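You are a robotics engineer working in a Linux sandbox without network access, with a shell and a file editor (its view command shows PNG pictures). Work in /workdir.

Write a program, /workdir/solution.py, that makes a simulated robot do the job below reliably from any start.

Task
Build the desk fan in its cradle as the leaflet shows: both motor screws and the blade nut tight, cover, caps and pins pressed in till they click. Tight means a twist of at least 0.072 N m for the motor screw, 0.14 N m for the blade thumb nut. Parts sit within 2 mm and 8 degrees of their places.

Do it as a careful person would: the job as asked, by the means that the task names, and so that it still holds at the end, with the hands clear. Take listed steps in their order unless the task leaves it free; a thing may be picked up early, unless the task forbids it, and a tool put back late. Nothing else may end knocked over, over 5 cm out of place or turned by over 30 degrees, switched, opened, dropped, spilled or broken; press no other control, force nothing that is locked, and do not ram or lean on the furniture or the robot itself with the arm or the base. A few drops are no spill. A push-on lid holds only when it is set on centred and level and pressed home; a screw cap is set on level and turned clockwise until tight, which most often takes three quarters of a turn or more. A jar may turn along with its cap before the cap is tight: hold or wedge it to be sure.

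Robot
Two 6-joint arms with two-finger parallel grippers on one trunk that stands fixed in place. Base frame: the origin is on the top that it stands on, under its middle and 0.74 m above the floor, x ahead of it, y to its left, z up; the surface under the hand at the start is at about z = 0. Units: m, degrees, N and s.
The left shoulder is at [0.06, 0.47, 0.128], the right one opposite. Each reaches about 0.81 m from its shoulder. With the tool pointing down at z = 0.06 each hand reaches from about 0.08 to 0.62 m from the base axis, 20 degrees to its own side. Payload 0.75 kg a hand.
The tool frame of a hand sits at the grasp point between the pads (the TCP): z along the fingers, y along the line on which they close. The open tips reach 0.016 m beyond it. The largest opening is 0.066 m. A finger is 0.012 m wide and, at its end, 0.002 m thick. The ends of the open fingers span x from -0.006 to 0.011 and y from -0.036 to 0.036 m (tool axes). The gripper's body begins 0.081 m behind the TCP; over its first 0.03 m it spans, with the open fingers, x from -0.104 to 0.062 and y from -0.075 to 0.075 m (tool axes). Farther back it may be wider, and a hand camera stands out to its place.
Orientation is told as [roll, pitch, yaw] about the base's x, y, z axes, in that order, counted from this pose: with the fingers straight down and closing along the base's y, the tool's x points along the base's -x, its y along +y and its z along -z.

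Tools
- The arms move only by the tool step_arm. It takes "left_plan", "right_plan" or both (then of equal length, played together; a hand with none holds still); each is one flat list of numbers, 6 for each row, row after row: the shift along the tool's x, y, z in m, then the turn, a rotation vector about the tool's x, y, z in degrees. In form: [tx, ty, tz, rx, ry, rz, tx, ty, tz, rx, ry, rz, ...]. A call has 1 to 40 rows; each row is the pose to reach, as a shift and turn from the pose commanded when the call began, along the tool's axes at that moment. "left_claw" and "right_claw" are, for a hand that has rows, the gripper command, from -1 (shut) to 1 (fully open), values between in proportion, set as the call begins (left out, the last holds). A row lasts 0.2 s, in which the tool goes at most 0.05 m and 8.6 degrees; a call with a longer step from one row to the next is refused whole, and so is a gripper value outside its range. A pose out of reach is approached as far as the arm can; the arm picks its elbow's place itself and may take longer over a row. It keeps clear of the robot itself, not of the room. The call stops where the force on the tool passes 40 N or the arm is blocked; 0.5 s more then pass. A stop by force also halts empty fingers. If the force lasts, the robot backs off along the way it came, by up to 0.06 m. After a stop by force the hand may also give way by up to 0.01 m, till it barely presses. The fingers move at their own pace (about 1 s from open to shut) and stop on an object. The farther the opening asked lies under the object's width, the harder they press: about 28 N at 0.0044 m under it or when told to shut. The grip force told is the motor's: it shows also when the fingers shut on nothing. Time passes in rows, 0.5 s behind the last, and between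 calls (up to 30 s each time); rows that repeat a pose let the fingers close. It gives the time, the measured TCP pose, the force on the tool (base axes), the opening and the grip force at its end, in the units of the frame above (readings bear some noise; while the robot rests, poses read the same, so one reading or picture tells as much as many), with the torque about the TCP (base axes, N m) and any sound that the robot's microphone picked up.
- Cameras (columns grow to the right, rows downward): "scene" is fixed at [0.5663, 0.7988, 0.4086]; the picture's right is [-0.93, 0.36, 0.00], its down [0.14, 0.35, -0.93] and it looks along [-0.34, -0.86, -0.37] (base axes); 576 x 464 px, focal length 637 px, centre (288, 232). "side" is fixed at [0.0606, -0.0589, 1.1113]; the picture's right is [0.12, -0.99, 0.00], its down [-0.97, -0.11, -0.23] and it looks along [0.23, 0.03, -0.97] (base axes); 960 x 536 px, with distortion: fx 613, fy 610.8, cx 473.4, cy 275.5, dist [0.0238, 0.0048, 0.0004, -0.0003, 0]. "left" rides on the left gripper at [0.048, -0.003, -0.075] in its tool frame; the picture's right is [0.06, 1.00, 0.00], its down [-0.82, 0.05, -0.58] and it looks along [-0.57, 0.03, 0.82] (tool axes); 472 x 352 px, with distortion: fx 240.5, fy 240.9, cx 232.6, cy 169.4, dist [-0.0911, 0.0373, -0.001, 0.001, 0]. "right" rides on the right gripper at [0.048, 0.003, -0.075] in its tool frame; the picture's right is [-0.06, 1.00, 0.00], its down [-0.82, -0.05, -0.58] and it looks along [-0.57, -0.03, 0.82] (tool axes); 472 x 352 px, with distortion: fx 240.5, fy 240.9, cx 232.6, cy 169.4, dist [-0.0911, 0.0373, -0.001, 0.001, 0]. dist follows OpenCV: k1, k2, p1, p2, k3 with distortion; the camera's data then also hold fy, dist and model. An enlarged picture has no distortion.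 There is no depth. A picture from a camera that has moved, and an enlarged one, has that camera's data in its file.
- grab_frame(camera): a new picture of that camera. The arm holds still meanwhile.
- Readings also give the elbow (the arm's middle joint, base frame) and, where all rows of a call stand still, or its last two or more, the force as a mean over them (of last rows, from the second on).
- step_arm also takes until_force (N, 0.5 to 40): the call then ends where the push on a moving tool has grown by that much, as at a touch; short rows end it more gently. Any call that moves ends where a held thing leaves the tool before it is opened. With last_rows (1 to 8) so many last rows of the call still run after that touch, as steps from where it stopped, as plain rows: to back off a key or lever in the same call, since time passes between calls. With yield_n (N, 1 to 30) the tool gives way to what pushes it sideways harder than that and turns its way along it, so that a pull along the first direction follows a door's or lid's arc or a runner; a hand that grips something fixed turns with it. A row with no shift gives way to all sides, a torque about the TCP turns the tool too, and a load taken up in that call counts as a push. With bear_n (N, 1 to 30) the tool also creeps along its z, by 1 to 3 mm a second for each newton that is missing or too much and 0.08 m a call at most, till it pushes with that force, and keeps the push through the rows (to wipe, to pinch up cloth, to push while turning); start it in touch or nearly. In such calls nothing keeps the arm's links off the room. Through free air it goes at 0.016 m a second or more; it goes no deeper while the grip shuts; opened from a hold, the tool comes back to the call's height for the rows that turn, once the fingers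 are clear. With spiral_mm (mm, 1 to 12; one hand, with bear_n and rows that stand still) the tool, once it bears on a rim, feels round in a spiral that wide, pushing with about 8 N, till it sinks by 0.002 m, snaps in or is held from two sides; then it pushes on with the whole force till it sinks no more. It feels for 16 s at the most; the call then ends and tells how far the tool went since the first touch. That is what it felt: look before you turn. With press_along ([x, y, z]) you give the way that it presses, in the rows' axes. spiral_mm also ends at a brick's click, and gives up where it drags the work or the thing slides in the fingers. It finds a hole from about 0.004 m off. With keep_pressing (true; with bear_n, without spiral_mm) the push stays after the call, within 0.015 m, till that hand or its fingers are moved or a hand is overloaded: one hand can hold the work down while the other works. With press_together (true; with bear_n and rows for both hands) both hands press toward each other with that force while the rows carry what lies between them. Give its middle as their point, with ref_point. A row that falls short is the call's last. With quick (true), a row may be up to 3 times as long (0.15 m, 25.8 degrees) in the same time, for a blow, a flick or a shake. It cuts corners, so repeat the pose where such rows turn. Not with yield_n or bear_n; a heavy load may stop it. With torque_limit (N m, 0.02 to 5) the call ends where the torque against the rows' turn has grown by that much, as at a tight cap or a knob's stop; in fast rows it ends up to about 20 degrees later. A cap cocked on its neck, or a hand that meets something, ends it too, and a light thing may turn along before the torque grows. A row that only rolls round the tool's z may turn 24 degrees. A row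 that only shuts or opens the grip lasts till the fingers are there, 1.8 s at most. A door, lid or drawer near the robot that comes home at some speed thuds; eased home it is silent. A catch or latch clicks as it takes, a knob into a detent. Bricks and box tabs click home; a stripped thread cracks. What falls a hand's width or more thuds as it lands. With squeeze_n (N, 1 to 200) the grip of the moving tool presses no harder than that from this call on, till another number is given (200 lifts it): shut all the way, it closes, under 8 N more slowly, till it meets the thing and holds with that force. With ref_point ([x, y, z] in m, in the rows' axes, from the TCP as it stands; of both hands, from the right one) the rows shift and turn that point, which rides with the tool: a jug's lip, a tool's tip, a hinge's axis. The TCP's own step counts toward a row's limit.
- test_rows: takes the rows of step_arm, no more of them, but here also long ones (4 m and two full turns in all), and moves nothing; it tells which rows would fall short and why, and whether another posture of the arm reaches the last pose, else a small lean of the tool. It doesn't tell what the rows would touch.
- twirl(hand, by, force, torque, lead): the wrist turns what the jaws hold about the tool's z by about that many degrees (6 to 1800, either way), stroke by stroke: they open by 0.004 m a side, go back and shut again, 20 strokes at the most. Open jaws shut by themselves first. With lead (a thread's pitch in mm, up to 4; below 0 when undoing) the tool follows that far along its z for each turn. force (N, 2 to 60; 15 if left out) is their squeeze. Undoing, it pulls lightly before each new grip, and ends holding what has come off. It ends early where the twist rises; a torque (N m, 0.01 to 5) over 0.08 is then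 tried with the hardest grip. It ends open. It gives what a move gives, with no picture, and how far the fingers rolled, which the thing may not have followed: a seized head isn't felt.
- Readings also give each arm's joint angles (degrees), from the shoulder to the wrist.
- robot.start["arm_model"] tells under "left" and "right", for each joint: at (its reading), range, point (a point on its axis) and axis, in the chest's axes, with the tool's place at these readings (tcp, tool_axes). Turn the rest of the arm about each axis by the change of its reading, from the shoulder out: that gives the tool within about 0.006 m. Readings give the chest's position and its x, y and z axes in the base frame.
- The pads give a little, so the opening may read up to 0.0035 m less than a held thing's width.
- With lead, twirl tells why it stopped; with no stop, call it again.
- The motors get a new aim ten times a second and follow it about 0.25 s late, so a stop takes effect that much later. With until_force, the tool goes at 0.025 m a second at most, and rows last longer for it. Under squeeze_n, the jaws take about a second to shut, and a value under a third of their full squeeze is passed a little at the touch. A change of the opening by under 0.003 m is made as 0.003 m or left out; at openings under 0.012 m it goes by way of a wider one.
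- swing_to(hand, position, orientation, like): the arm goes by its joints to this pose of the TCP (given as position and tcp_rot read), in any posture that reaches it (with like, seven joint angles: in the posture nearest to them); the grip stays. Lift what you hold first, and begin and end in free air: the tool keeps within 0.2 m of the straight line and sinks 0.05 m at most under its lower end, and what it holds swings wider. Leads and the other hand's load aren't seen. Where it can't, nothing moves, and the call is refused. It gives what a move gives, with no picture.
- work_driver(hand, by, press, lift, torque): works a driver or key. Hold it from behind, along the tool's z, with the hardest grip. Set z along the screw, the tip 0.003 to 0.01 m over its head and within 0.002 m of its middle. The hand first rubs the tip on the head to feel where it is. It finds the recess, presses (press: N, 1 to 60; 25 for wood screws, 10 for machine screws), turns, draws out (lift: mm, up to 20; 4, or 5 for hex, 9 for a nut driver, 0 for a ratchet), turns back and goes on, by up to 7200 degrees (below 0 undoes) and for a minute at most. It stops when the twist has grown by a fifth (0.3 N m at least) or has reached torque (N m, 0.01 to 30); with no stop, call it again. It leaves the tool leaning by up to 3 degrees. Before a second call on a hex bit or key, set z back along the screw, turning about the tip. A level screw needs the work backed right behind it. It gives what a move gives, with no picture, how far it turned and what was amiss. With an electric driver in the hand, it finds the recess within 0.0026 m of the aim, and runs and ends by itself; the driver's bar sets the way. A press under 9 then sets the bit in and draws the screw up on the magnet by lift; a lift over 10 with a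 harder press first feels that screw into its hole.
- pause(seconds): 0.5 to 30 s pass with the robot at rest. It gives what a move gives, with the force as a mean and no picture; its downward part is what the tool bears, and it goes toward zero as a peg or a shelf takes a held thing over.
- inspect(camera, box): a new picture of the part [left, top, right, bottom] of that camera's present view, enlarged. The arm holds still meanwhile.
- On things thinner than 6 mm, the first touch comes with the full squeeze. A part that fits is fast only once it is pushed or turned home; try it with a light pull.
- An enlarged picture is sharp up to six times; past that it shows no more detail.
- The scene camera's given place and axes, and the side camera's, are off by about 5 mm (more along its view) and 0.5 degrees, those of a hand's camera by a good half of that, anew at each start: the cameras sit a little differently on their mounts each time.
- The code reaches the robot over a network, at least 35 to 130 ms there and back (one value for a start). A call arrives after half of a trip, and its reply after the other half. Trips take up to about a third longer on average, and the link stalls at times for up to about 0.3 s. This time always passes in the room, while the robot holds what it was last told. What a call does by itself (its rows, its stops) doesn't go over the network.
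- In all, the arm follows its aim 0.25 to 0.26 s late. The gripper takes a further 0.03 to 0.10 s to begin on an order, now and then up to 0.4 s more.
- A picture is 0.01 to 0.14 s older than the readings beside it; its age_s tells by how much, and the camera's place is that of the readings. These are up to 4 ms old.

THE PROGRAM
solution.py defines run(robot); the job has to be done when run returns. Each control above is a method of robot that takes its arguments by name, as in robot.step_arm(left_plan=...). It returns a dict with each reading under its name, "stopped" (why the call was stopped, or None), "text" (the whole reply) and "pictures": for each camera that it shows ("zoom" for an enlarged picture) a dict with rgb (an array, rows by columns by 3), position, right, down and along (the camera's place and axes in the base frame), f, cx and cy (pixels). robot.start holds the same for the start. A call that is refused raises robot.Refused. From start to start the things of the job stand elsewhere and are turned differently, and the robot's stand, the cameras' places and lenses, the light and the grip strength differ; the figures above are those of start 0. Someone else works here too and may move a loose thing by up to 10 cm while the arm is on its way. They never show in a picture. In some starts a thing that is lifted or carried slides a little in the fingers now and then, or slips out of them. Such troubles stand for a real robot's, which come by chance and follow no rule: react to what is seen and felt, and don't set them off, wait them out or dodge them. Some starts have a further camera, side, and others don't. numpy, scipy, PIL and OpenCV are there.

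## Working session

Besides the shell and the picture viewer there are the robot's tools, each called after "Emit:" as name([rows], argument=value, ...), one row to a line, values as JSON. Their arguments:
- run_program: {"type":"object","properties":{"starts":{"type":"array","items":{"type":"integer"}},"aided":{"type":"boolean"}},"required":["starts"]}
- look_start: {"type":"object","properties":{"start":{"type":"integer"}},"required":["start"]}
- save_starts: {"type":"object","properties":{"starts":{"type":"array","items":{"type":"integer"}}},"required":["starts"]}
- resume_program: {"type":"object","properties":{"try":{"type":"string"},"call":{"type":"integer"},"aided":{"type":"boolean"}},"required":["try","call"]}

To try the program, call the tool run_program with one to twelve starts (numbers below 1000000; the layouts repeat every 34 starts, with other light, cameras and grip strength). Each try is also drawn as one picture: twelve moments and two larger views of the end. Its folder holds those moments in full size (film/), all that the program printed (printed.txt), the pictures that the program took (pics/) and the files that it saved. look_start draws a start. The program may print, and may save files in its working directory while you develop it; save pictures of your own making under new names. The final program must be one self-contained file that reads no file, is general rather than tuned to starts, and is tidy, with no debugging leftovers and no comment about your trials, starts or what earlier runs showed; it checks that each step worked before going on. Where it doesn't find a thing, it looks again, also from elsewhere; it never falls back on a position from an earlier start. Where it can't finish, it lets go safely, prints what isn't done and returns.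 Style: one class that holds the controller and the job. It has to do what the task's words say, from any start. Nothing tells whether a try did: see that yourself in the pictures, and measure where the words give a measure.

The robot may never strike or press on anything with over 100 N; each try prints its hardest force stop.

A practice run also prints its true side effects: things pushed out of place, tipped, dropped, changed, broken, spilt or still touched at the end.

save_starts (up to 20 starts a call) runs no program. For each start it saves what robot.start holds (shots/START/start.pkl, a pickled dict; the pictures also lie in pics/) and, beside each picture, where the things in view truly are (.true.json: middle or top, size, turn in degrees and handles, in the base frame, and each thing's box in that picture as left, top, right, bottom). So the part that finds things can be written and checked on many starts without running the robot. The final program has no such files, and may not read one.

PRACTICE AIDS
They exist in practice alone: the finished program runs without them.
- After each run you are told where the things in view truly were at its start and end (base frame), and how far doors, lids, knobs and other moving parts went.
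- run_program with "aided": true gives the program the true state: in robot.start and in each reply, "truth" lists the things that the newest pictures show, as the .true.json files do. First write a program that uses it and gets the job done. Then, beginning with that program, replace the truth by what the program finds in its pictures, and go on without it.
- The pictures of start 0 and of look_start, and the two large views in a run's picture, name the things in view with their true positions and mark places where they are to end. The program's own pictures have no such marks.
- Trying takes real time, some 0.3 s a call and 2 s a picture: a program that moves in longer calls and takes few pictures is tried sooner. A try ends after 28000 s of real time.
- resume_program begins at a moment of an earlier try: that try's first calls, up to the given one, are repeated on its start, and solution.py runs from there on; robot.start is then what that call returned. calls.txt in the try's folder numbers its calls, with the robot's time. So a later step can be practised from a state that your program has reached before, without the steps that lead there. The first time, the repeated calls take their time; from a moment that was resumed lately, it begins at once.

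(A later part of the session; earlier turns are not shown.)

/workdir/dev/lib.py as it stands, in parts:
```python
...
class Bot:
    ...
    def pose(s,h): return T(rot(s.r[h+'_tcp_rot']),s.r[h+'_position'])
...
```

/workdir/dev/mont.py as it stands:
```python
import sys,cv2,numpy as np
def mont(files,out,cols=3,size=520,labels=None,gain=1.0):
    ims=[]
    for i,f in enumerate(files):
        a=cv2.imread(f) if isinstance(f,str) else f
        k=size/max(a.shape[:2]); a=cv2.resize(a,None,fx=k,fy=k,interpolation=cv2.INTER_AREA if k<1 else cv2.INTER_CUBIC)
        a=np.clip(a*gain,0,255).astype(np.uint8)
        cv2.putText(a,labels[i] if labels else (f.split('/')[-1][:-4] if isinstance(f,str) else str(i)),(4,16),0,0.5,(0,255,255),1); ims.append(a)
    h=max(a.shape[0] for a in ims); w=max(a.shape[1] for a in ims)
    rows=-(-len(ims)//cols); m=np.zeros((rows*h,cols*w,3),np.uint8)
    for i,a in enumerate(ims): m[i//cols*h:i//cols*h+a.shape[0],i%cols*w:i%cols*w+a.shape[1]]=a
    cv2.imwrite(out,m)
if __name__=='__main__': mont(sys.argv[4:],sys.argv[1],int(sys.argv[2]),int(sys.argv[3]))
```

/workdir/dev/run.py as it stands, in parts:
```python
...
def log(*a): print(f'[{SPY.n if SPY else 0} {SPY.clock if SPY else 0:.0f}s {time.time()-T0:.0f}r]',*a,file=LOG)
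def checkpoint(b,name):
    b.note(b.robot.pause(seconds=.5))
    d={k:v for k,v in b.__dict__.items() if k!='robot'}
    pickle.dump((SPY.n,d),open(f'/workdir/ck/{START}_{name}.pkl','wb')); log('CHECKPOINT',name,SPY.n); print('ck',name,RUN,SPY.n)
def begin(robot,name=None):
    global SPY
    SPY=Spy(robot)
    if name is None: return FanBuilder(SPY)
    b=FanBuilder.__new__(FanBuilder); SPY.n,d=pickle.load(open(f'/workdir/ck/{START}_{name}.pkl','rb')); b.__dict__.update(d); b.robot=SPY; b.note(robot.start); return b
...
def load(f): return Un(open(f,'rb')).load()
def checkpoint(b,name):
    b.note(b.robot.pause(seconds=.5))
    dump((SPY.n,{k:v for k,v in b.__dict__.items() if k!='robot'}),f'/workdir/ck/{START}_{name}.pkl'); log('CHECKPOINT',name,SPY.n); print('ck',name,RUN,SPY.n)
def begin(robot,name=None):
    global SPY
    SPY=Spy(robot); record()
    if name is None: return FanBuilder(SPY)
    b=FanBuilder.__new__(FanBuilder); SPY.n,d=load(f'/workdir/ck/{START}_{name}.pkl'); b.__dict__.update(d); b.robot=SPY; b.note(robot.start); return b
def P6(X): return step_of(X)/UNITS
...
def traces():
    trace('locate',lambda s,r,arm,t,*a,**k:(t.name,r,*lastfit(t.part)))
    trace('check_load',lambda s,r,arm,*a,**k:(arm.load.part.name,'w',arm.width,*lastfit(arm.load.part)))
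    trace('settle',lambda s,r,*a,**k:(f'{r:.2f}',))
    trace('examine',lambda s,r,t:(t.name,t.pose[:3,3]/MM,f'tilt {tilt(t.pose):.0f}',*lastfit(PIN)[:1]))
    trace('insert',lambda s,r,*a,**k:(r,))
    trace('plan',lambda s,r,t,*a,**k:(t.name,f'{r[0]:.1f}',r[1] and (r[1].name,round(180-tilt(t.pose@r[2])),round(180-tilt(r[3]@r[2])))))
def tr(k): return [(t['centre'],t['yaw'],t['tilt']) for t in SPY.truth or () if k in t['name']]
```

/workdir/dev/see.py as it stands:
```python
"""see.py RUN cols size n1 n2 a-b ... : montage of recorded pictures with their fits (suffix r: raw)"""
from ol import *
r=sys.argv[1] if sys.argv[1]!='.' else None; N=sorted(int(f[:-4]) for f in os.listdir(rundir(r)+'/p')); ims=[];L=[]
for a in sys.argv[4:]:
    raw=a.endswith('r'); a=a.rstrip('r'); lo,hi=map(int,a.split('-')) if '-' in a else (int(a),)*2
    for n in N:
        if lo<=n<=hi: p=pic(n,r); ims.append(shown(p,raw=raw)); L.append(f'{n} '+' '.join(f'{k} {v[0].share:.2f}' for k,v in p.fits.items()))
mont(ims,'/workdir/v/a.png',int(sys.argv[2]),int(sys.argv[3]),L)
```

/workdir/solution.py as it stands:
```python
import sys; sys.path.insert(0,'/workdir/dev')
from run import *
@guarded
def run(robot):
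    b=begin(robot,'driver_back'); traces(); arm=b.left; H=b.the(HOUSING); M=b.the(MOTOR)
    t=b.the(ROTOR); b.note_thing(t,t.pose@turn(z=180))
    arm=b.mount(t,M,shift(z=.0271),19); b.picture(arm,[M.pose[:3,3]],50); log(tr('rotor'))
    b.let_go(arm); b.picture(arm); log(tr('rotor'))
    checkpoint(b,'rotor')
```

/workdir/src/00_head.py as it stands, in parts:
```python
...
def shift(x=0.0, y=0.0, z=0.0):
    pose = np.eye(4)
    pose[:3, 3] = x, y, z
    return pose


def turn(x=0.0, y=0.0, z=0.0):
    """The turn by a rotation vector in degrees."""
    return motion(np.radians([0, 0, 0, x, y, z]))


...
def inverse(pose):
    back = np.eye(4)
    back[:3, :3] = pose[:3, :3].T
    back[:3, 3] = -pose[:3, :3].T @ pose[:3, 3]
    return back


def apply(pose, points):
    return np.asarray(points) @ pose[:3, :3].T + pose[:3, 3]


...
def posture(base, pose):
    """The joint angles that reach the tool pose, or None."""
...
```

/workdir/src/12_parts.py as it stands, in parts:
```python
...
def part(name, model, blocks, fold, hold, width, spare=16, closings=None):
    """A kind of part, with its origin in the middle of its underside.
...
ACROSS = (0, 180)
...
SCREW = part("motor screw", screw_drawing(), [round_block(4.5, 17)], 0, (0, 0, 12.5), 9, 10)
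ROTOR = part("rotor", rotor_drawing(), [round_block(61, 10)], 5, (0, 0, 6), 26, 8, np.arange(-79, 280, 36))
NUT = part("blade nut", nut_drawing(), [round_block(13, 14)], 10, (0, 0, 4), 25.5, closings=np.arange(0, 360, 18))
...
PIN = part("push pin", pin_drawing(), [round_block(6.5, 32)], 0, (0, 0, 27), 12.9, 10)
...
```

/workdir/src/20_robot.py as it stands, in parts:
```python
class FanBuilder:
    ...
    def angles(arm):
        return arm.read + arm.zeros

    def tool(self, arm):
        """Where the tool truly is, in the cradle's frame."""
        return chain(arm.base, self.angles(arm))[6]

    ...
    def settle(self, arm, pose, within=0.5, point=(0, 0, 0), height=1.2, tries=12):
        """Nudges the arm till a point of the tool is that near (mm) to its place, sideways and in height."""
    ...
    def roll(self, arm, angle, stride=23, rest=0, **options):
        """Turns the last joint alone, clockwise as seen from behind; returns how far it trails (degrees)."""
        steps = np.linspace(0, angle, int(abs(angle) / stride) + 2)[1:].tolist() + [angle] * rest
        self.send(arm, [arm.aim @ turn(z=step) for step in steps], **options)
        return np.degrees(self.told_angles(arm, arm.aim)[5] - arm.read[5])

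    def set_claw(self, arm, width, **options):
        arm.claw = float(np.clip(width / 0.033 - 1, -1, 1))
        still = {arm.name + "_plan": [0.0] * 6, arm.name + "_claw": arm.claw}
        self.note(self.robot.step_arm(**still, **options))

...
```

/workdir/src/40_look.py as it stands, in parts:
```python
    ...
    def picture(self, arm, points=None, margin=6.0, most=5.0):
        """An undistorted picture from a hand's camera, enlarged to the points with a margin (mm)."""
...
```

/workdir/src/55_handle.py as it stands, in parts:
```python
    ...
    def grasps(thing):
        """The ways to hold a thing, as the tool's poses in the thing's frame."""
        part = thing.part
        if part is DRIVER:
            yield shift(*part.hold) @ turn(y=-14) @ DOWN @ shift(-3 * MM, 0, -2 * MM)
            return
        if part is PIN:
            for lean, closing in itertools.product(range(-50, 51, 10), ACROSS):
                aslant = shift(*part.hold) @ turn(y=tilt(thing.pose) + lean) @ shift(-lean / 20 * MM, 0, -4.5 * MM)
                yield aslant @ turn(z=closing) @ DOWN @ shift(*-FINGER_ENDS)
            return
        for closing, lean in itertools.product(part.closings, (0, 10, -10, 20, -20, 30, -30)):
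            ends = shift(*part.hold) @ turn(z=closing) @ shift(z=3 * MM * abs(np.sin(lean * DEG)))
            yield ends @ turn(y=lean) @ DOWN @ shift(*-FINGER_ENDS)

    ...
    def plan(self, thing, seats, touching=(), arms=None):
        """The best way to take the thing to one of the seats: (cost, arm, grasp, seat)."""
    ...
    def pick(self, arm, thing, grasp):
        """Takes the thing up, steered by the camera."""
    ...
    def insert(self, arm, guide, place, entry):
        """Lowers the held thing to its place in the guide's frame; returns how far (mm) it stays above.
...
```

View /workdir/v/a.png

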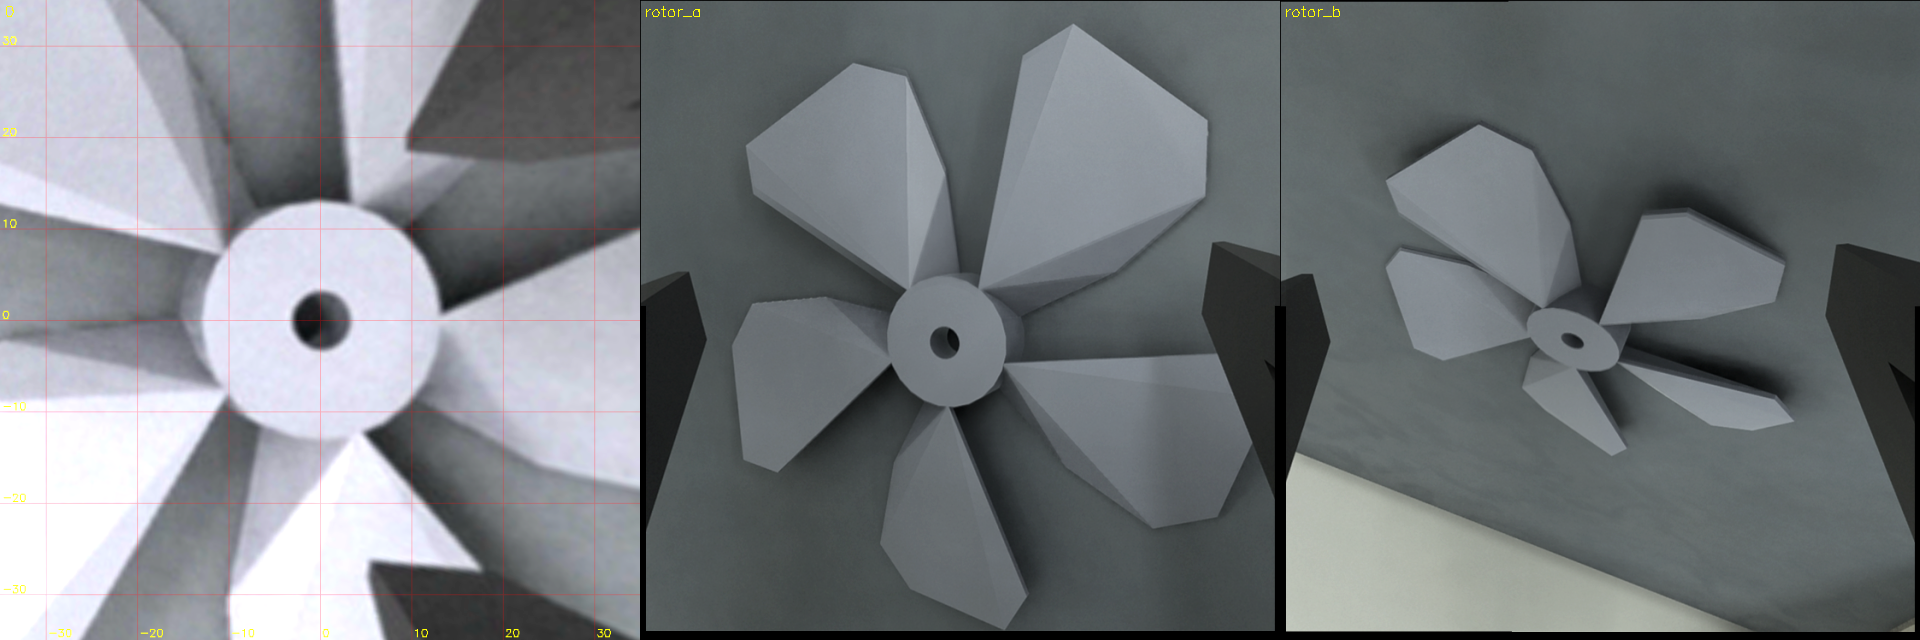

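```bash
cd /workdir/dev; python3 - <<'E'
from ol import *
from scipy.spatial import ConvexHull
top=[(12.6,.5,10),(10.8,-7.2,1.6),(27,-17,1.6),(49.2,-22.2,1.6),(59.2,-14.7,1.6),(59.9,11.9,10),(51.2,16.9,10)]
pts=np.array(top+[(x,y,z-1.6) for x,y,z in top]); E=ConvexHull(pts).equations
up=E[E[:,2]>.05]; E2=ConvexHull(pts[:,:2]).equations
def h(P):
    out=np.zeros(P.shape[:-1])
    for k in range(5):
        Q=P[...,:2]@turn(z=72*k)[:2,:2]
        ins=(Q@E2[:,:2].T+E2[:,2]<=0).all(-1); z=(-(Q@up[:,:2].T+up[:,3])/up[:,2]).min(-1); out=np.maximum(out,np.where(ins,z,0))
    return out
# finger outline in (x, back)
ol=[(x,0) for x in np.linspace(-2.8,8.8,13)]+[(-2.8-.39*b,b) for b in np.arange(.5,8,.5)]+[(8.8+.39*b,b) for b in np.arange(.5,8,.5)]
ol=np.array(ol); res=[]
for lean in (-30,-20,-10,0,10,20,30):
  a=lean*DEG; t=(ol[:,0]-3)*np.cos(a)-ol[:,1]*np.sin(a); z=(ol[:,0]-3)*np.sin(a)+ol[:,1]*np.cos(a); o=np.argsort(t)
  for c in np.arange(-8,8.1,.5):
    for phi in range(0,36,2):
      worst=[]
      for dc,dp,dy in ((0,0,0),(.6,0,.6),(-.6,0,-.6),(0,2,0),(0,-2,0)):
        P=np.array([[(s*r+dy,tt+c+dc) for tt in t] for s in (1,-1) for r in (13.6,15,16.5,18.5)])@turn(z=phi+dp)[:2,:2].T
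        H=h(P); z0=np.where(H>0,H-z,0).max()
        worst.append((z0,np.interp(-c-dc,t[o],z[o],99,99)))
      w=np.array(worst); res.append((10-w[:,0].max()-w[:,1].max(),10-w[0].sum(),lean,c,phi,w[:,0].max(),w[0,0]))
res=np.array(res)
for lean in (-30,-20,-10,0,10,20,30):
    r=res[res[:,2]==lean]; print(r[np.argsort(-r[:,0])[:2]])
E
```

```text
[[  1.7    2.11 -30.    -4.5   20.    10.55  10.48]
 [  1.7    2.12 -30.    -2.    20.     9.11   9.03]]
[[  1.14   1.36 -20.    -1.    20.     9.01   9.01]
 [  1.1    1.32 -20.     0.    20.     8.68   8.68]]
[[  1.21   1.95 -10.     4.    18.     7.98   7.35]
 [  1.05   1.54 -10.     3.5   20.     8.23   7.84]]
[[ 2.5   2.91  0.    5.   16.    7.5   7.09]
 [ 2.08  2.51  0.    5.   18.    7.92  7.49]]
[[ 1.9   2.44 10.    5.   18.    8.88  8.44]
 [ 1.84  2.83 10.    5.5  18.    8.53  8.14]]
[[ 1.91  2.56 20.    5.   18.    9.69  9.26]
 [ 1.9   3.05 20.    5.5  18.    9.35  8.88]]
[[ 1.72  2.58 30.    5.   20.   10.71 10.31]
 [ 1.64  2.52 30.    5.5  20.   10.4  10.  ]]
```

```bash
cd /workdir && python3 - <<'E'
s=open('src/55_handle.py').read()
s=s.replace('''        if part is PIN:
''','''        if part is ROTOR:
            for gap, closing in itertools.product(range(106, 466, 72), ACROSS):
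                yield turn(z=gap) @ shift(5 * MM, 0, part.hold[2]) @ turn(z=closing) @ DOWN @ shift(*-FINGER_ENDS)
            return
        if part is PIN:
''',1)
open('src/55_handle.py','w').write(s)
s=open('src/12_parts.py').read()
s=s.replace("5, (0, 0, 6), 26, 8, np.arange(-79, 280, 36))","5, (0, 0, 6.6), 26, 6)")
open('src/12_parts.py','w').write(s)
E
cat >> dev/run.py <<'E'
def claw_trace():
    f=FanBuilder.set_claw
    def g(s,arm,width,**k):
        a=s.tool(arm); f(s,arm,width,**k); log('claw',arm.name,f'{width/MM:.1f} -> {arm.width/MM:.1f} F',s.reply[arm.name+'_finger_force'],'ends',apply(a,FINGER_ENDS)/MM,'then',P6(inverse(a)@s.tool(arm))[:3])
    FanBuilder.set_claw=g
E
sed -i 's/traces();/traces(); claw_trace();/' solution.py
```

```text
(no output)
```

Emit:
resume_program(try="035_start5", call=272, aided=true)

```text
start 5: the program ran to its end; ended at 481 s after 31 calls; force stops 0; side effects: none; picture: runs/037_start5/film.png
truly, at the start (base frame, m): desk fan housing middle [0.185, 0.204, 0.024], turned 61.0 degrees; eared motor middle [0.203, -0.015, 0.023], turned 95.0 degrees; fan rotor middle [0.533, -0.358, 0.005], turned 110.0 degrees; battery pack middle [0.549, 0.274, 0.009], turned 50.0 degrees; speed board middle [0.397, -0.226, 0.014], turned -54.0 degrees; front guard middle [0.136, -0.197, 0.014], turned -141.0 degrees; motor screw middle [0.45, 0.055, 0.03], turned 0.0 degrees; motor screw middle [0.45, 0.015, 0.03], turned 0.0 degrees; push pin middle [0.272, -0.04, 0.013], turned -72.0 degrees; push pin middle [0.318, -0.262, 0.005], turned -94.0 degrees; push pin middle [0.453, -0.278, 0.005], turned 177.0 degrees; push pin middle [0.327, -0.295, 0.005], turned -84.0 degrees; blade thumb nut middle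 [0.446, 0.133, 0.007], turned 83.0 degrees; battery cover middle [0.208, -0.532, 0.01], turned -120.0 degrees; speed wheel cap middle [0.359, -0.491, 0.007], turned -148.0 degrees; hub cap middle [0.348, -0.405, 0.005], turned -113.0 degrees
truly, at the end (base frame, m): desk fan housing middle [0.316, -0.045, 0.032], turned 0.0 degrees; eared motor middle [0.316, -0.017, 0.034], turned 0.0 degrees; fan rotor middle [0.318, -0.017, 0.043], turned -179.0 degrees; battery pack middle [0.549, 0.274, 0.009], turned 50.0 degrees; speed board middle [0.397, -0.226, 0.014], turned -54.0 degrees; front guard middle [0.136, -0.197, 0.014], turned -141.0 degrees; motor screw middle [0.29, -0.016, 0.027], turned 180.0 degrees; motor screw middle [0.45, 0.015, 0.03], turned 0.0 degrees; push pin middle [0.137, -0.046, 0.005], turned -89.0 degrees; push pin middle [0.318, -0.262, 0.005], turned -94.0 degrees; push pin middle [0.453, -0.278, 0.005], turned 177.0 degrees; push pin middle [0.327, -0.295, 0.005], turned -84.0 degrees; blade thumb nut middle [0.446, 0.133, 0.007], turned 83.0 degrees; battery cover middle [0.208, -0.532, 0.01], turned -120.0 degrees; speed wheel cap middle [0.359, -0.491, 0.007], turned -148.0 degrees; hub cap middle [0.348, -0.405, 0.005], turned -113.0 degrees
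ck rotor 037_start5 303
```

```bash
cd /workdir/dev; ./lg; python3 see.py . 4 400 279-999
```

```text
[272 441s 0r] plan rotor 2 0.0 ('right', 0, 0)
[274 446s 2r] claw right 32.0 -> 31.9 F 0.1 ends [ -90.16 -200.76  198.66] then [ 0.31  0.22 -0.12]
[276 452s 4r] locate rotor 2 True share 0.99 n 342 moved [-0.94  1.47  0.97  0.12 -0.17 -1.11]
[278 453s 5r] locate rotor 2 True share 0.99 n 302 moved [ 0.28 -0.04  0.03  0.06 -0.    0.01]
[280 455s 5r] settle 0.63
[285 461s 7r] settle 1.29
[286 462s 8r] claw right 0.0 -> 23.9 F 32.7 ends [ 215.62 -305.8     6.45] then [-1.43 -0.17 -0.86]
[288 463s 9r] check_load rotor w 0.0239 share 1.00 n 237 moved [-0.72  0.32 -0.02  0.02  0.15  4.77]
[290 469s 13r] check_load rotor w 0.0239 share 0.85 n 200 moved [ 0.05 -0.02  0.07 -0.14 -0.16 -0.1 ]
[291 469s 13r] locate motor 1 True share 0.72 n 117 moved [ 0.26 -0.94  0.09 -0.07 -0.14  0.63]
[293 471s 14r] check_load rotor w 0.0239 share 0.86 n 204 moved [-0.01  0.03 -0.   -0.1  -0.14  0.03]
[294 471s 15r] locate motor 1 True share 0.61 n 63 moved [-0.33  0.38  0.51  0.06 -0.01  0.04]
[296 473s 16r] settle 0.10
[297 476s 18r] insert [-0.35  0.33 -0.38  0.1   0.28  0.19]
[298 476s 18r] [([0.317, -0.017, 0.043], -178.0, 0)]
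[300 478s 20r] claw right 34.0 -> 34.2 F 0.0 ends [-5.34 29.54 44.74] then [-0.18  0.12 -0.1 ]
[302 480s 21r] [([0.318, -0.017, 0.043], -179.0, 0)]
[303 481s 22r] CHECKPOINT rotor 303
```

View /workdir/v/a.png

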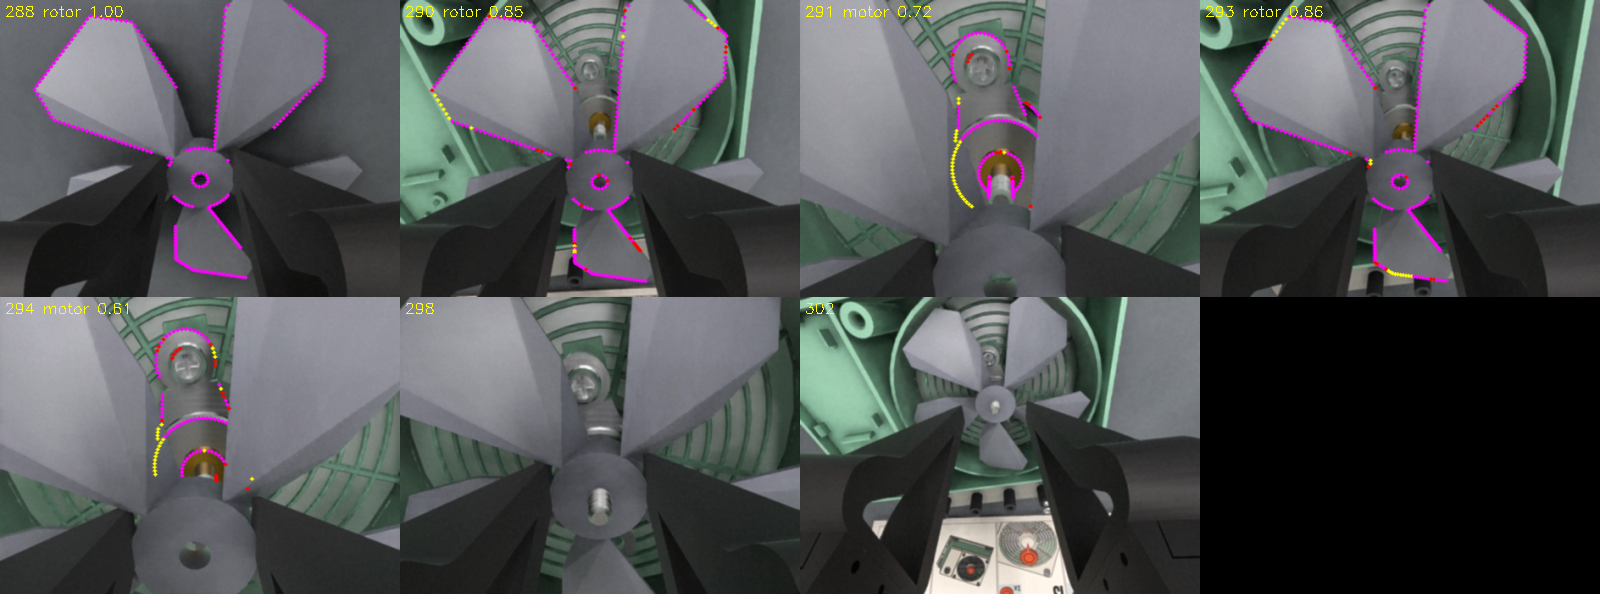

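```bash
cd /workdir && python3 - <<'E'
s=open('src/55_handle.py').read()
s=s.replace('''        if part is PIN:
''','''        if part is NUT:
            yield from (shift(*part.hold) @ turn(z=closing) @ DOWN @ shift(z=-FINGER_ENDS[2]) for closing in part.closings)
            return
        if part is PIN:
''',1)
open('src/55_handle.py','w').write(s)
E
cat > solution.py <<'E'
import sys; sys.path.insert(0,'/workdir/dev')
from run import *
@guarded
def run(robot):
    b=begin(robot,'rotor'); traces(); claw_trace(); H=b.the(HOUSING); M=b.the(MOTOR); t=b.the(NUT)
    place=shift(z=.0371)
    cost,arm,grasp,seat=b.plan(t,[M.pose@place@turn(z=a) for a in range(0,360,30)],[H.name,b.the(ROTOR).name])
    b.pick(arm,t,grasp)
    q=posture(arm.base,seat@grasp); place=inverse(M.pose)@seat@turn(z=np.degrees(q[5])+145)
    b.insert(arm,H,inverse(H.pose)@M.pose@place,9); log(tr('nut'),b.angles(arm)/DEG)
    b.picture(arm,[M.pose[:3,3]+(0,0,.04)],30)
    checkpoint(b,'nut_on')
    axis=(b.tool(arm)@arm.load.pose)[:3,3]; log(axis/MM,M.pose[:3,3]/MM)
    for k in range(12):
        try: b.roll(arm,290,torque_limit=.1); stop=False
        except Trouble as e: stop=True
        b.picture(arm,[M.pose[:3,3]+(0,0,.04)],30)
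        log('stroke',k,tr('nut'),tr('rotor'),b.angles(arm)[5]/DEG,b.reply[arm.name+'_wrist_torque'])
        if stop: break
        b.set_claw(arm,.036); arm.load=None
        T=shift(*axis[:2],M.pose[2,3]+.0371+.004+.016)@DOWN; q=posture(arm.base,T)
        if q is None: T=T@turn(z=90); q=posture(arm.base,T)
        T=T@turn(z=-145-np.degrees(q[5]))
        b.roll(arm,-145-np.degrees(b.angles(arm)[5])); b.settle(arm,T,.7,FINGER_ENDS*(0,0,1),1.5,5)
        b.set_claw(arm,0)
    checkpoint(b,'nut_down')
E
```

```text
(no output)
```

Emit:
resume_program(try="037_start5", call=303, aided=true)

```text
start 5: the program ran to its end; ended at 610 s after 100 calls; force stops 0; side effects: df spinner is still touched; picture: runs/038_start5/film.png
truly, at the start (base frame, m): desk fan housing middle [0.185, 0.204, 0.024], turned 61.0 degrees; eared motor middle [0.203, -0.015, 0.023], turned 95.0 degrees; fan rotor middle [0.533, -0.358, 0.005], turned 110.0 degrees; battery pack middle [0.549, 0.274, 0.009], turned 50.0 degrees; speed board middle [0.397, -0.226, 0.014], turned -54.0 degrees; front guard middle [0.136, -0.197, 0.014], turned -141.0 degrees; motor screw middle [0.45, 0.055, 0.03], turned 0.0 degrees; motor screw middle [0.45, 0.015, 0.03], turned 0.0 degrees; push pin middle [0.272, -0.04, 0.013], turned -72.0 degrees; push pin middle [0.318, -0.262, 0.005], turned -94.0 degrees; push pin middle [0.453, -0.278, 0.005], turned 177.0 degrees; push pin middle [0.327, -0.295, 0.005], turned -84.0 degrees; blade thumb nut middle [0.446, 0.133, 0.007], turned 83.0 degrees; battery cover middle [0.208, -0.532, 0.01], turned -120.0 degrees; speed wheel cap middle [0.359, -0.491, 0.007], turned -148.0 degrees; hub cap middle [0.348, -0.405, 0.005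], turned -113.0 degrees
truly, at the end (base frame, m): desk fan housing middle [0.317, -0.045, 0.032], turned 0.0 degrees; eared motor middle [0.317, -0.016, 0.034], turned 0.0 degrees; fan rotor middle [0.315, -0.016, 0.043], turned 23.0 degrees; battery pack middle [0.549, 0.274, 0.009], turned 50.0 degrees; speed board middle [0.397, -0.226, 0.014], turned -54.0 degrees; front guard middle [0.136, -0.197, 0.014], turned -141.0 degrees; motor screw middle [0.291, -0.016, 0.027], turned -180.0 degrees; motor screw middle [0.45, 0.015, 0.03], turned 0.0 degrees; push pin middle [0.137, -0.046, 0.005], turned -89.0 degrees; push pin middle [0.318, -0.262, 0.005], turned -94.0 degrees; push pin middle [0.453, -0.278, 0.005], turned 177.0 degrees; push pin middle [0.327, -0.295, 0.005], turned -84.0 degrees; blade thumb nut middle [0.317, -0.016, 0.055], turned 94.0 degrees; battery cover middle [0.208, -0.532, 0.01], turned -120.0 degrees; speed wheel cap middle [0.359, -0.491, 0.007], turned -148.0 degrees; hub cap middle [0.348, -0.405, 0.005], turned -113.0 degrees
ck nut_on 038_start5 335
ck nut_down 038_start5 403
```

```bash
cd /workdir/dev; ./lg
```

```text
[303 481s 17r] plan blade nut 12 0.0 ('left', 0, 0)
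[305 485s 18r] claw left 41.5 -> 41.4 F 0.2 ends [-68.21 300.36 194.91] then [ 0.07 -0.08  0.08]
[307 490s 20r] locate blade nut 12 True share 0.86 n 119 moved [-1.54 -0.48  2.91 -0.1  -0.08  0.25]
[309 491s 20r] locate blade nut 12 True share 0.81 n 113 moved [ 0.14  0.11 -0.59 -0.03  0.05 -0.02]
[313 495s 22r] settle 0.18
[314 497s 22r] settle 0.49
[315 498s 22r] claw left 0.0 -> 23.9 F 33.2 ends [129.24 172.3    6.95] then [-0.15  0.21  0.87]
[317 500s 23r] check_load blade nut w 0.0239 share 0.73 n 64 moved [ 0.63  0.12 -1.58  0.32 -0.36 -0.1 ]
[319 504s 26r] check_load blade nut w 0.0239 share 0.67 n 59 moved [ 0.3   0.1  -0.32  0.29 -0.46 -0.12]
[320 504s 26r] locate housing 0 True share 0.91 n 482 moved [ 0.27 -1.19 -0.46  0.14 -0.08  0.42]
[322 505s 28r] check_load blade nut w 0.0239 share 0.69 n 61 moved [-0.02 -0.02  0.01 -0.05 -0.03  0.19]
[323 505s 28r] locate housing 0 True share 0.89 n 445 moved [-0.13 -0.26  0.28 -0.02 -0.03  0.04]
[332 515s 32r] settle 0.35
[333 517s 34r] insert [ 0.16 -0.5   4.97 -0.28  0.31 -0.01]
[333 517s 34r] [([0.316, -0.016, 0.061], 82.0, 0)] [ -63.38   42.64   53.9    -0.02   81.96 -145.34]
[335 518s 35r] CHECKPOINT nut_on 335
[335 518s 35r] [-0.4  27.12 51.75] [-0.74 28.99 11.61]
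[338 522s 40r] stroke 0 [([0.317, -0.016, 0.06], 154.0, 0)] [([0.319, -0.016, 0.043], -179.0, 0)] 143.8869599096767 [-0.45, -0.01, 0.04]
[339 524s 41r] claw left 36.0 -> 36.1 F 0.0 ends [ 5.1  26.21 55.48] then [-0.19  0.31  0.09]
[343 530s 45r] settle 0.51
[344 531s 45r] claw left 0.0 -> 23.6 F 33.2 ends [-1.31 24.27 52.08] then [-0.04 -0.52 -0.12]
[347 535s 49r] stroke 1 [([0.317, -0.016, 0.06], -136.0, 0)] [([0.315, -0.016, 0.043], 23.0, 0)] 144.65985442822944 [0.58, 0.11, 0.05]
[348 536s 50r] claw left 36.0 -> 35.7 F 0.0 ends [ 4.44 26.51 51.38] then [0.27 0.73 0.22]
[353 543s 52r] settle 0.27
[354 544s 52r] claw left 0.0 -> 23.6 F 32.8 ends [-0.81 24.42 51.82] then [-0.34  0.34 -0.51]
[357 549s 57r] stroke 2 [([0.316, -0.015, 0.06], -64.0, 1)] [([0.314, -0.016, 0.045], 23.0, 1)] 144.27742479083525 [-0.24, -0.33, 0.02]
[358 550s 58r] claw left 36.0 -> 35.7 F 0.0 ends [ 2.96 27.52 53.43] then [ 0.2   0.79 -0.29]
[362 556s 59r] settle 0.36
[363 557s 60r] claw left 0.0 -> 23.9 F 32.9 ends [-0.59 24.43 53.67] then [ 0.37 -0.26  0.3 ]
[366 562s 64r] stroke 3 [([0.317, -0.016, 0.058], 7.0, 0)] [([0.316, -0.016, 0.043], 22.0, 0)] 144.42967082862006 [0.47, 0.05, 0.02]
[367 562s 65r] claw left 36.0 -> 36.1 F 0.0 ends [ 4.49 26.27 52.37] then [ 0.16  0.55 -0.19]
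[372 569s 66r] settle 0.17
[373 570s 67r] claw left 0.0 -> 23.9 F 32.5 ends [-0.94 24.04 52.96] then [-0.38  0.03  0.15]
[376 574s 71r] stroke 4 [([0.316, -0.016, 0.06], 78.0, 1)] [([0.315, -0.016, 0.045], 22.0, 1)] 144.50785601386156 [0.28, 0.12, 0.02]
[377 575s 72r] claw left 36.0 -> 36.1 F 0.0 ends [ 3.17 27.06 54.43] then [ 0.12  0.68 -0.17]
[380 580s 73r] settle 0.69
[381 581s 74r] claw left 0.0 -> 23.9 F 33.4 ends [-1.29 23.63 53.63] then [ 0.69 -0.3  -0.1 ]
[384 586s 79r] stroke 5 [([0.316, -0.016, 0.056], 150.0, 0)] [([0.315, -0.016, 0.043], 22.0, 0)] 144.35141934024892 [-0.15, -0.4, 0.0]
[385 587s 80r] claw left 36.0 -> 36.1 F 0.1 ends [ 5.11 25.89 52.56] then [-0.18  0.52  1.01]
[388 592s 81r] settle 0.44
[389 592s 81r] claw left 0.0 -> 23.9 F 33.6 ends [-0.47 23.88 53.17] then [ 0.39  0.32 -0.5 ]
[392 597s 86r] stroke 6 [([0.316, -0.016, 0.057], -138.0, 1)] [([0.315, -0.016, 0.044], 22.0, 1)] 144.36205144978382 [0.47, 0.05, 0.05]
[393 598s 86r] claw left 36.0 -> 36.1 F 0.1 ends [ 4.24 25.81 53.44] then [-1.47  1.01 -1.62]
[399 605s 89r] settle 0.55
[400 606s 89r] claw left 0.0 -> 24.3 F 33.1 ends [-0.26 24.13 53.42] then [-0.52  0.15  0.47]
[401 609s 92r] STOPPED step_arm stopped in row 7 (left hand): the torque grew by the amount asked; the commanded pose is now the measured one
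[402 609s 92r] stroke 7 [([0.317, -0.016, 0.055], 94.0, 0)] [([0.315, -0.016, 0.043], 23.0, 0)] -14.123865659920357 [-0.31, -0.26, -0.2]
[403 610s 94r] CHECKPOINT nut_down 403
```

```bash
cd /workdir; cat > solution.py <<'E'
import sys; sys.path.insert(0,'/workdir/dev')
from run import *
@guarded
def run(robot):
    b=begin(robot,'nut_down'); arm=b.left; M=b.the(MOTOR)
    for k in range(22):
        t=b.roll(arm,3 if k<12 else 8,stride=2,rest=1)
        if k%2: b.picture(arm,[M.pose[:3,3]+(0,0,.04)],30)
        log(k,f'{b.angles(arm)[5]/DEG:.1f} trail {t:.2f}',b.reply['left_wrist_torque'],*((tr('nut'),tr('housing')) if k%2 else ()))
E
```

```text
(no output)
```

Emit:
resume_program(try="038_start5", call=403, aided=true)

```text
start 5: the program ran to its end; ended at 639 s after 29 calls; force stops 0; side effects: df spinner is still touched; picture: runs/039_start5/film.png
truly, at the start (base frame, m): desk fan housing middle [0.185, 0.204, 0.024], turned 61.0 degrees; eared motor middle [0.203, -0.015, 0.023], turned 95.0 degrees; fan rotor middle [0.533, -0.358, 0.005], turned 110.0 degrees; battery pack middle [0.549, 0.274, 0.009], turned 50.0 degrees; speed board middle [0.397, -0.226, 0.014], turned -54.0 degrees; front guard middle [0.136, -0.197, 0.014], turned -141.0 degrees; motor screw middle [0.45, 0.055, 0.03], turned 0.0 degrees; motor screw middle [0.45, 0.015, 0.03], turned 0.0 degrees; push pin middle [0.272, -0.04, 0.013], turned -72.0 degrees; push pin middle [0.318, -0.262, 0.005], turned -94.0 degrees; push pin middle [0.453, -0.278, 0.005], turned 177.0 degrees; push pin middle [0.327, -0.295, 0.005], turned -84.0 degrees; blade thumb nut middle [0.446, 0.133, 0.007], turned 83.0 degrees; battery cover middle [0.208, -0.532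, 0.01], turned -120.0 degrees; speed wheel cap middle [0.359, -0.491, 0.007], turned -148.0 degrees; hub cap middle [0.348, -0.405, 0.005], turned -113.0 degrees
truly, at the end (base frame, m): desk fan housing middle [0.317, -0.045, 0.032], turned 0.0 degrees; eared motor middle [0.316, -0.017, 0.034], turned 0.0 degrees; fan rotor middle [0.315, -0.017, 0.043], turned 22.0 degrees; battery pack middle [0.549, 0.274, 0.009], turned 50.0 degrees; speed board middle [0.397, -0.226, 0.014], turned -54.0 degrees; front guard middle [0.136, -0.197, 0.014], turned -141.0 degrees; motor screw middle [0.45, 0.015, 0.03], turned 0.0 degrees; push pin middle [0.137, -0.046, 0.005], turned -89.0 degrees; push pin middle [0.318, -0.262, 0.005], turned -94.0 degrees; push pin middle [0.453, -0.278, 0.005], turned 177.0 degrees; push pin middle [0.327, -0.295, 0.005], turned -84.0 degrees; blade thumb nut middle [0.316, -0.017, 0.055], turned 82.0 degrees; battery cover middle [0.208, -0.532, 0.01], turned -120.0 degrees; speed wheel cap middle [0.359, -0.491, 0.007], turned -148.0 degrees; hub cap middle [0.348, -0.405, 0.005], turned -113.0 degrees; desk fan leaflet middle [0.598, -0.022, 0.133], turned -97.0 degrees
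Traceback (most recent call last):
  File "/workdir/dev/run.py", line 88, in run
    try: fn(robot)
  File "solution.py", line 7, in run
    t=b.roll(arm,3 if k<12 else 8,stride=2,rest=1)
  File "fan", line 638, in roll
    self.send(arm, [arm.aim @ turn(z=step) for step in steps], **options)
  File "fan", line 576, in send
    raise Trouble(reply["stopped"])
run.Trouble: stopped in row 3 (left hand): the held thing left the tool; the commanded pose is now the measured one
```

```bash
cd /workdir/dev; ./lg
```

```text
[404 611s 68r] 0 -13.3 trail 1.90 [0.05, 0.14, 0.07]
[406 612s 69r] 1 -10.9 trail 2.40 [-0.33, -0.26, 0.24] [([0.317, -0.016, 0.055], 91.0, 0)] [([0.317, -0.045, 0.032], 0.0, 0)]
[407 614s 70r] 2 -8.2 trail 2.73 [-0.38, -0.14, 0.24]
[409 615s 71r] 3 -5.3 trail 2.75 [-0.31, -0.17, 0.27] [([0.317, -0.016, 0.055], 86.0, 0)] [([0.317, -0.045, 0.032], 0.0, 0)]
[410 616s 72r] 4 -2.3 trail 2.81 [-0.29, -0.17, 0.33]
[412 617s 74r] 5 0.1 trail 3.26 [-0.33, -0.2, 0.38] [([0.317, -0.016, 0.055], 81.0, 0)] [([0.317, -0.045, 0.032], 0.0, 0)]
[413 619s 75r] 6 2.5 trail 3.86 [-0.29, -0.21, 0.52]
[415 620s 76r] 7 4.9 trail 4.38 [-0.19, -0.25, 0.6] [([0.317, -0.016, 0.055], 81.0, 0)] [([0.317, -0.045, 0.032], 0.0, 0)]
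[416 621s 77r] 8 8.0 trail 4.23 [0.0, 0.14, 0.63]
[418 622s 78r] 9 10.9 trail 4.38 [0.03, 0.14, 0.55] [([0.317, -0.017, 0.055], 81.0, 0)] [([0.317, -0.045, 0.032], 0.0, 0)]
[419 623s 79r] 10 14.2 trail 4.05 [-0.19, 0.02, 0.53]
[421 624s 81r] 11 17.8 trail 3.61 [-0.08, -0.26, 0.48] [([0.317, -0.017, 0.055], 81.0, 0)] [([0.317, -0.045, 0.032], 0.0, 0)]
[422 626s 82r] 12 26.2 trail 3.20 [0.24, 0.13, 0.35]
[424 628s 84r] 13 35.3 trail 2.22 [0.52, 0.08, 0.19] [([0.317, -0.017, 0.055], 81.0, 0)] [([0.317, -0.045, 0.032], 0.0, 0)]
[425 630s 85r] 14 41.8 trail 3.58 [-0.02, -0.19, 0.44]
[427 632s 87r] 15 51.7 trail 1.91 [-0.03, 0.04, 0.1] [([0.317, -0.017, 0.055], 81.0, 0)] [([0.317, -0.045, 0.032], 0.0, 0)]
[428 634s 88r] 16 59.1 trail 2.45 [-0.04, 0.01, 0.23]
[430 635s 90r] 17 67.5 trail 2.04 [-0.11, -0.06, 0.12] [([0.317, -0.017, 0.055], 81.0, 0)] [([0.317, -0.045, 0.032], 0.0, 0)]
[431 637s 91r] 18 75.7 trail 1.91 [0.13, -0.01, 0.12]
[432 639s 92r] STOPPED step_arm stopped in row 3 (left hand): the held thing left the tool; the commanded pose is now the measured one
[432 639s 92r] Traceback (most recent call last):
  File "/workdir/dev/run.py", line 88, in run
    try: fn(robot)
  File "solution.py", line 7, in run
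    t=b.roll(arm,3 if k<12 else 8,stride=2,rest=1)
  File "fan", line 638, in roll
    self.send(arm, [arm.aim @ turn(z=step) for step in steps], **options)
  File "fan", line 576, in send
    raise Trouble(reply["stopped"])
run.Trouble: stopped in row 3 (left hand): the held thing left the tool; the commanded pose is now the measured one
```

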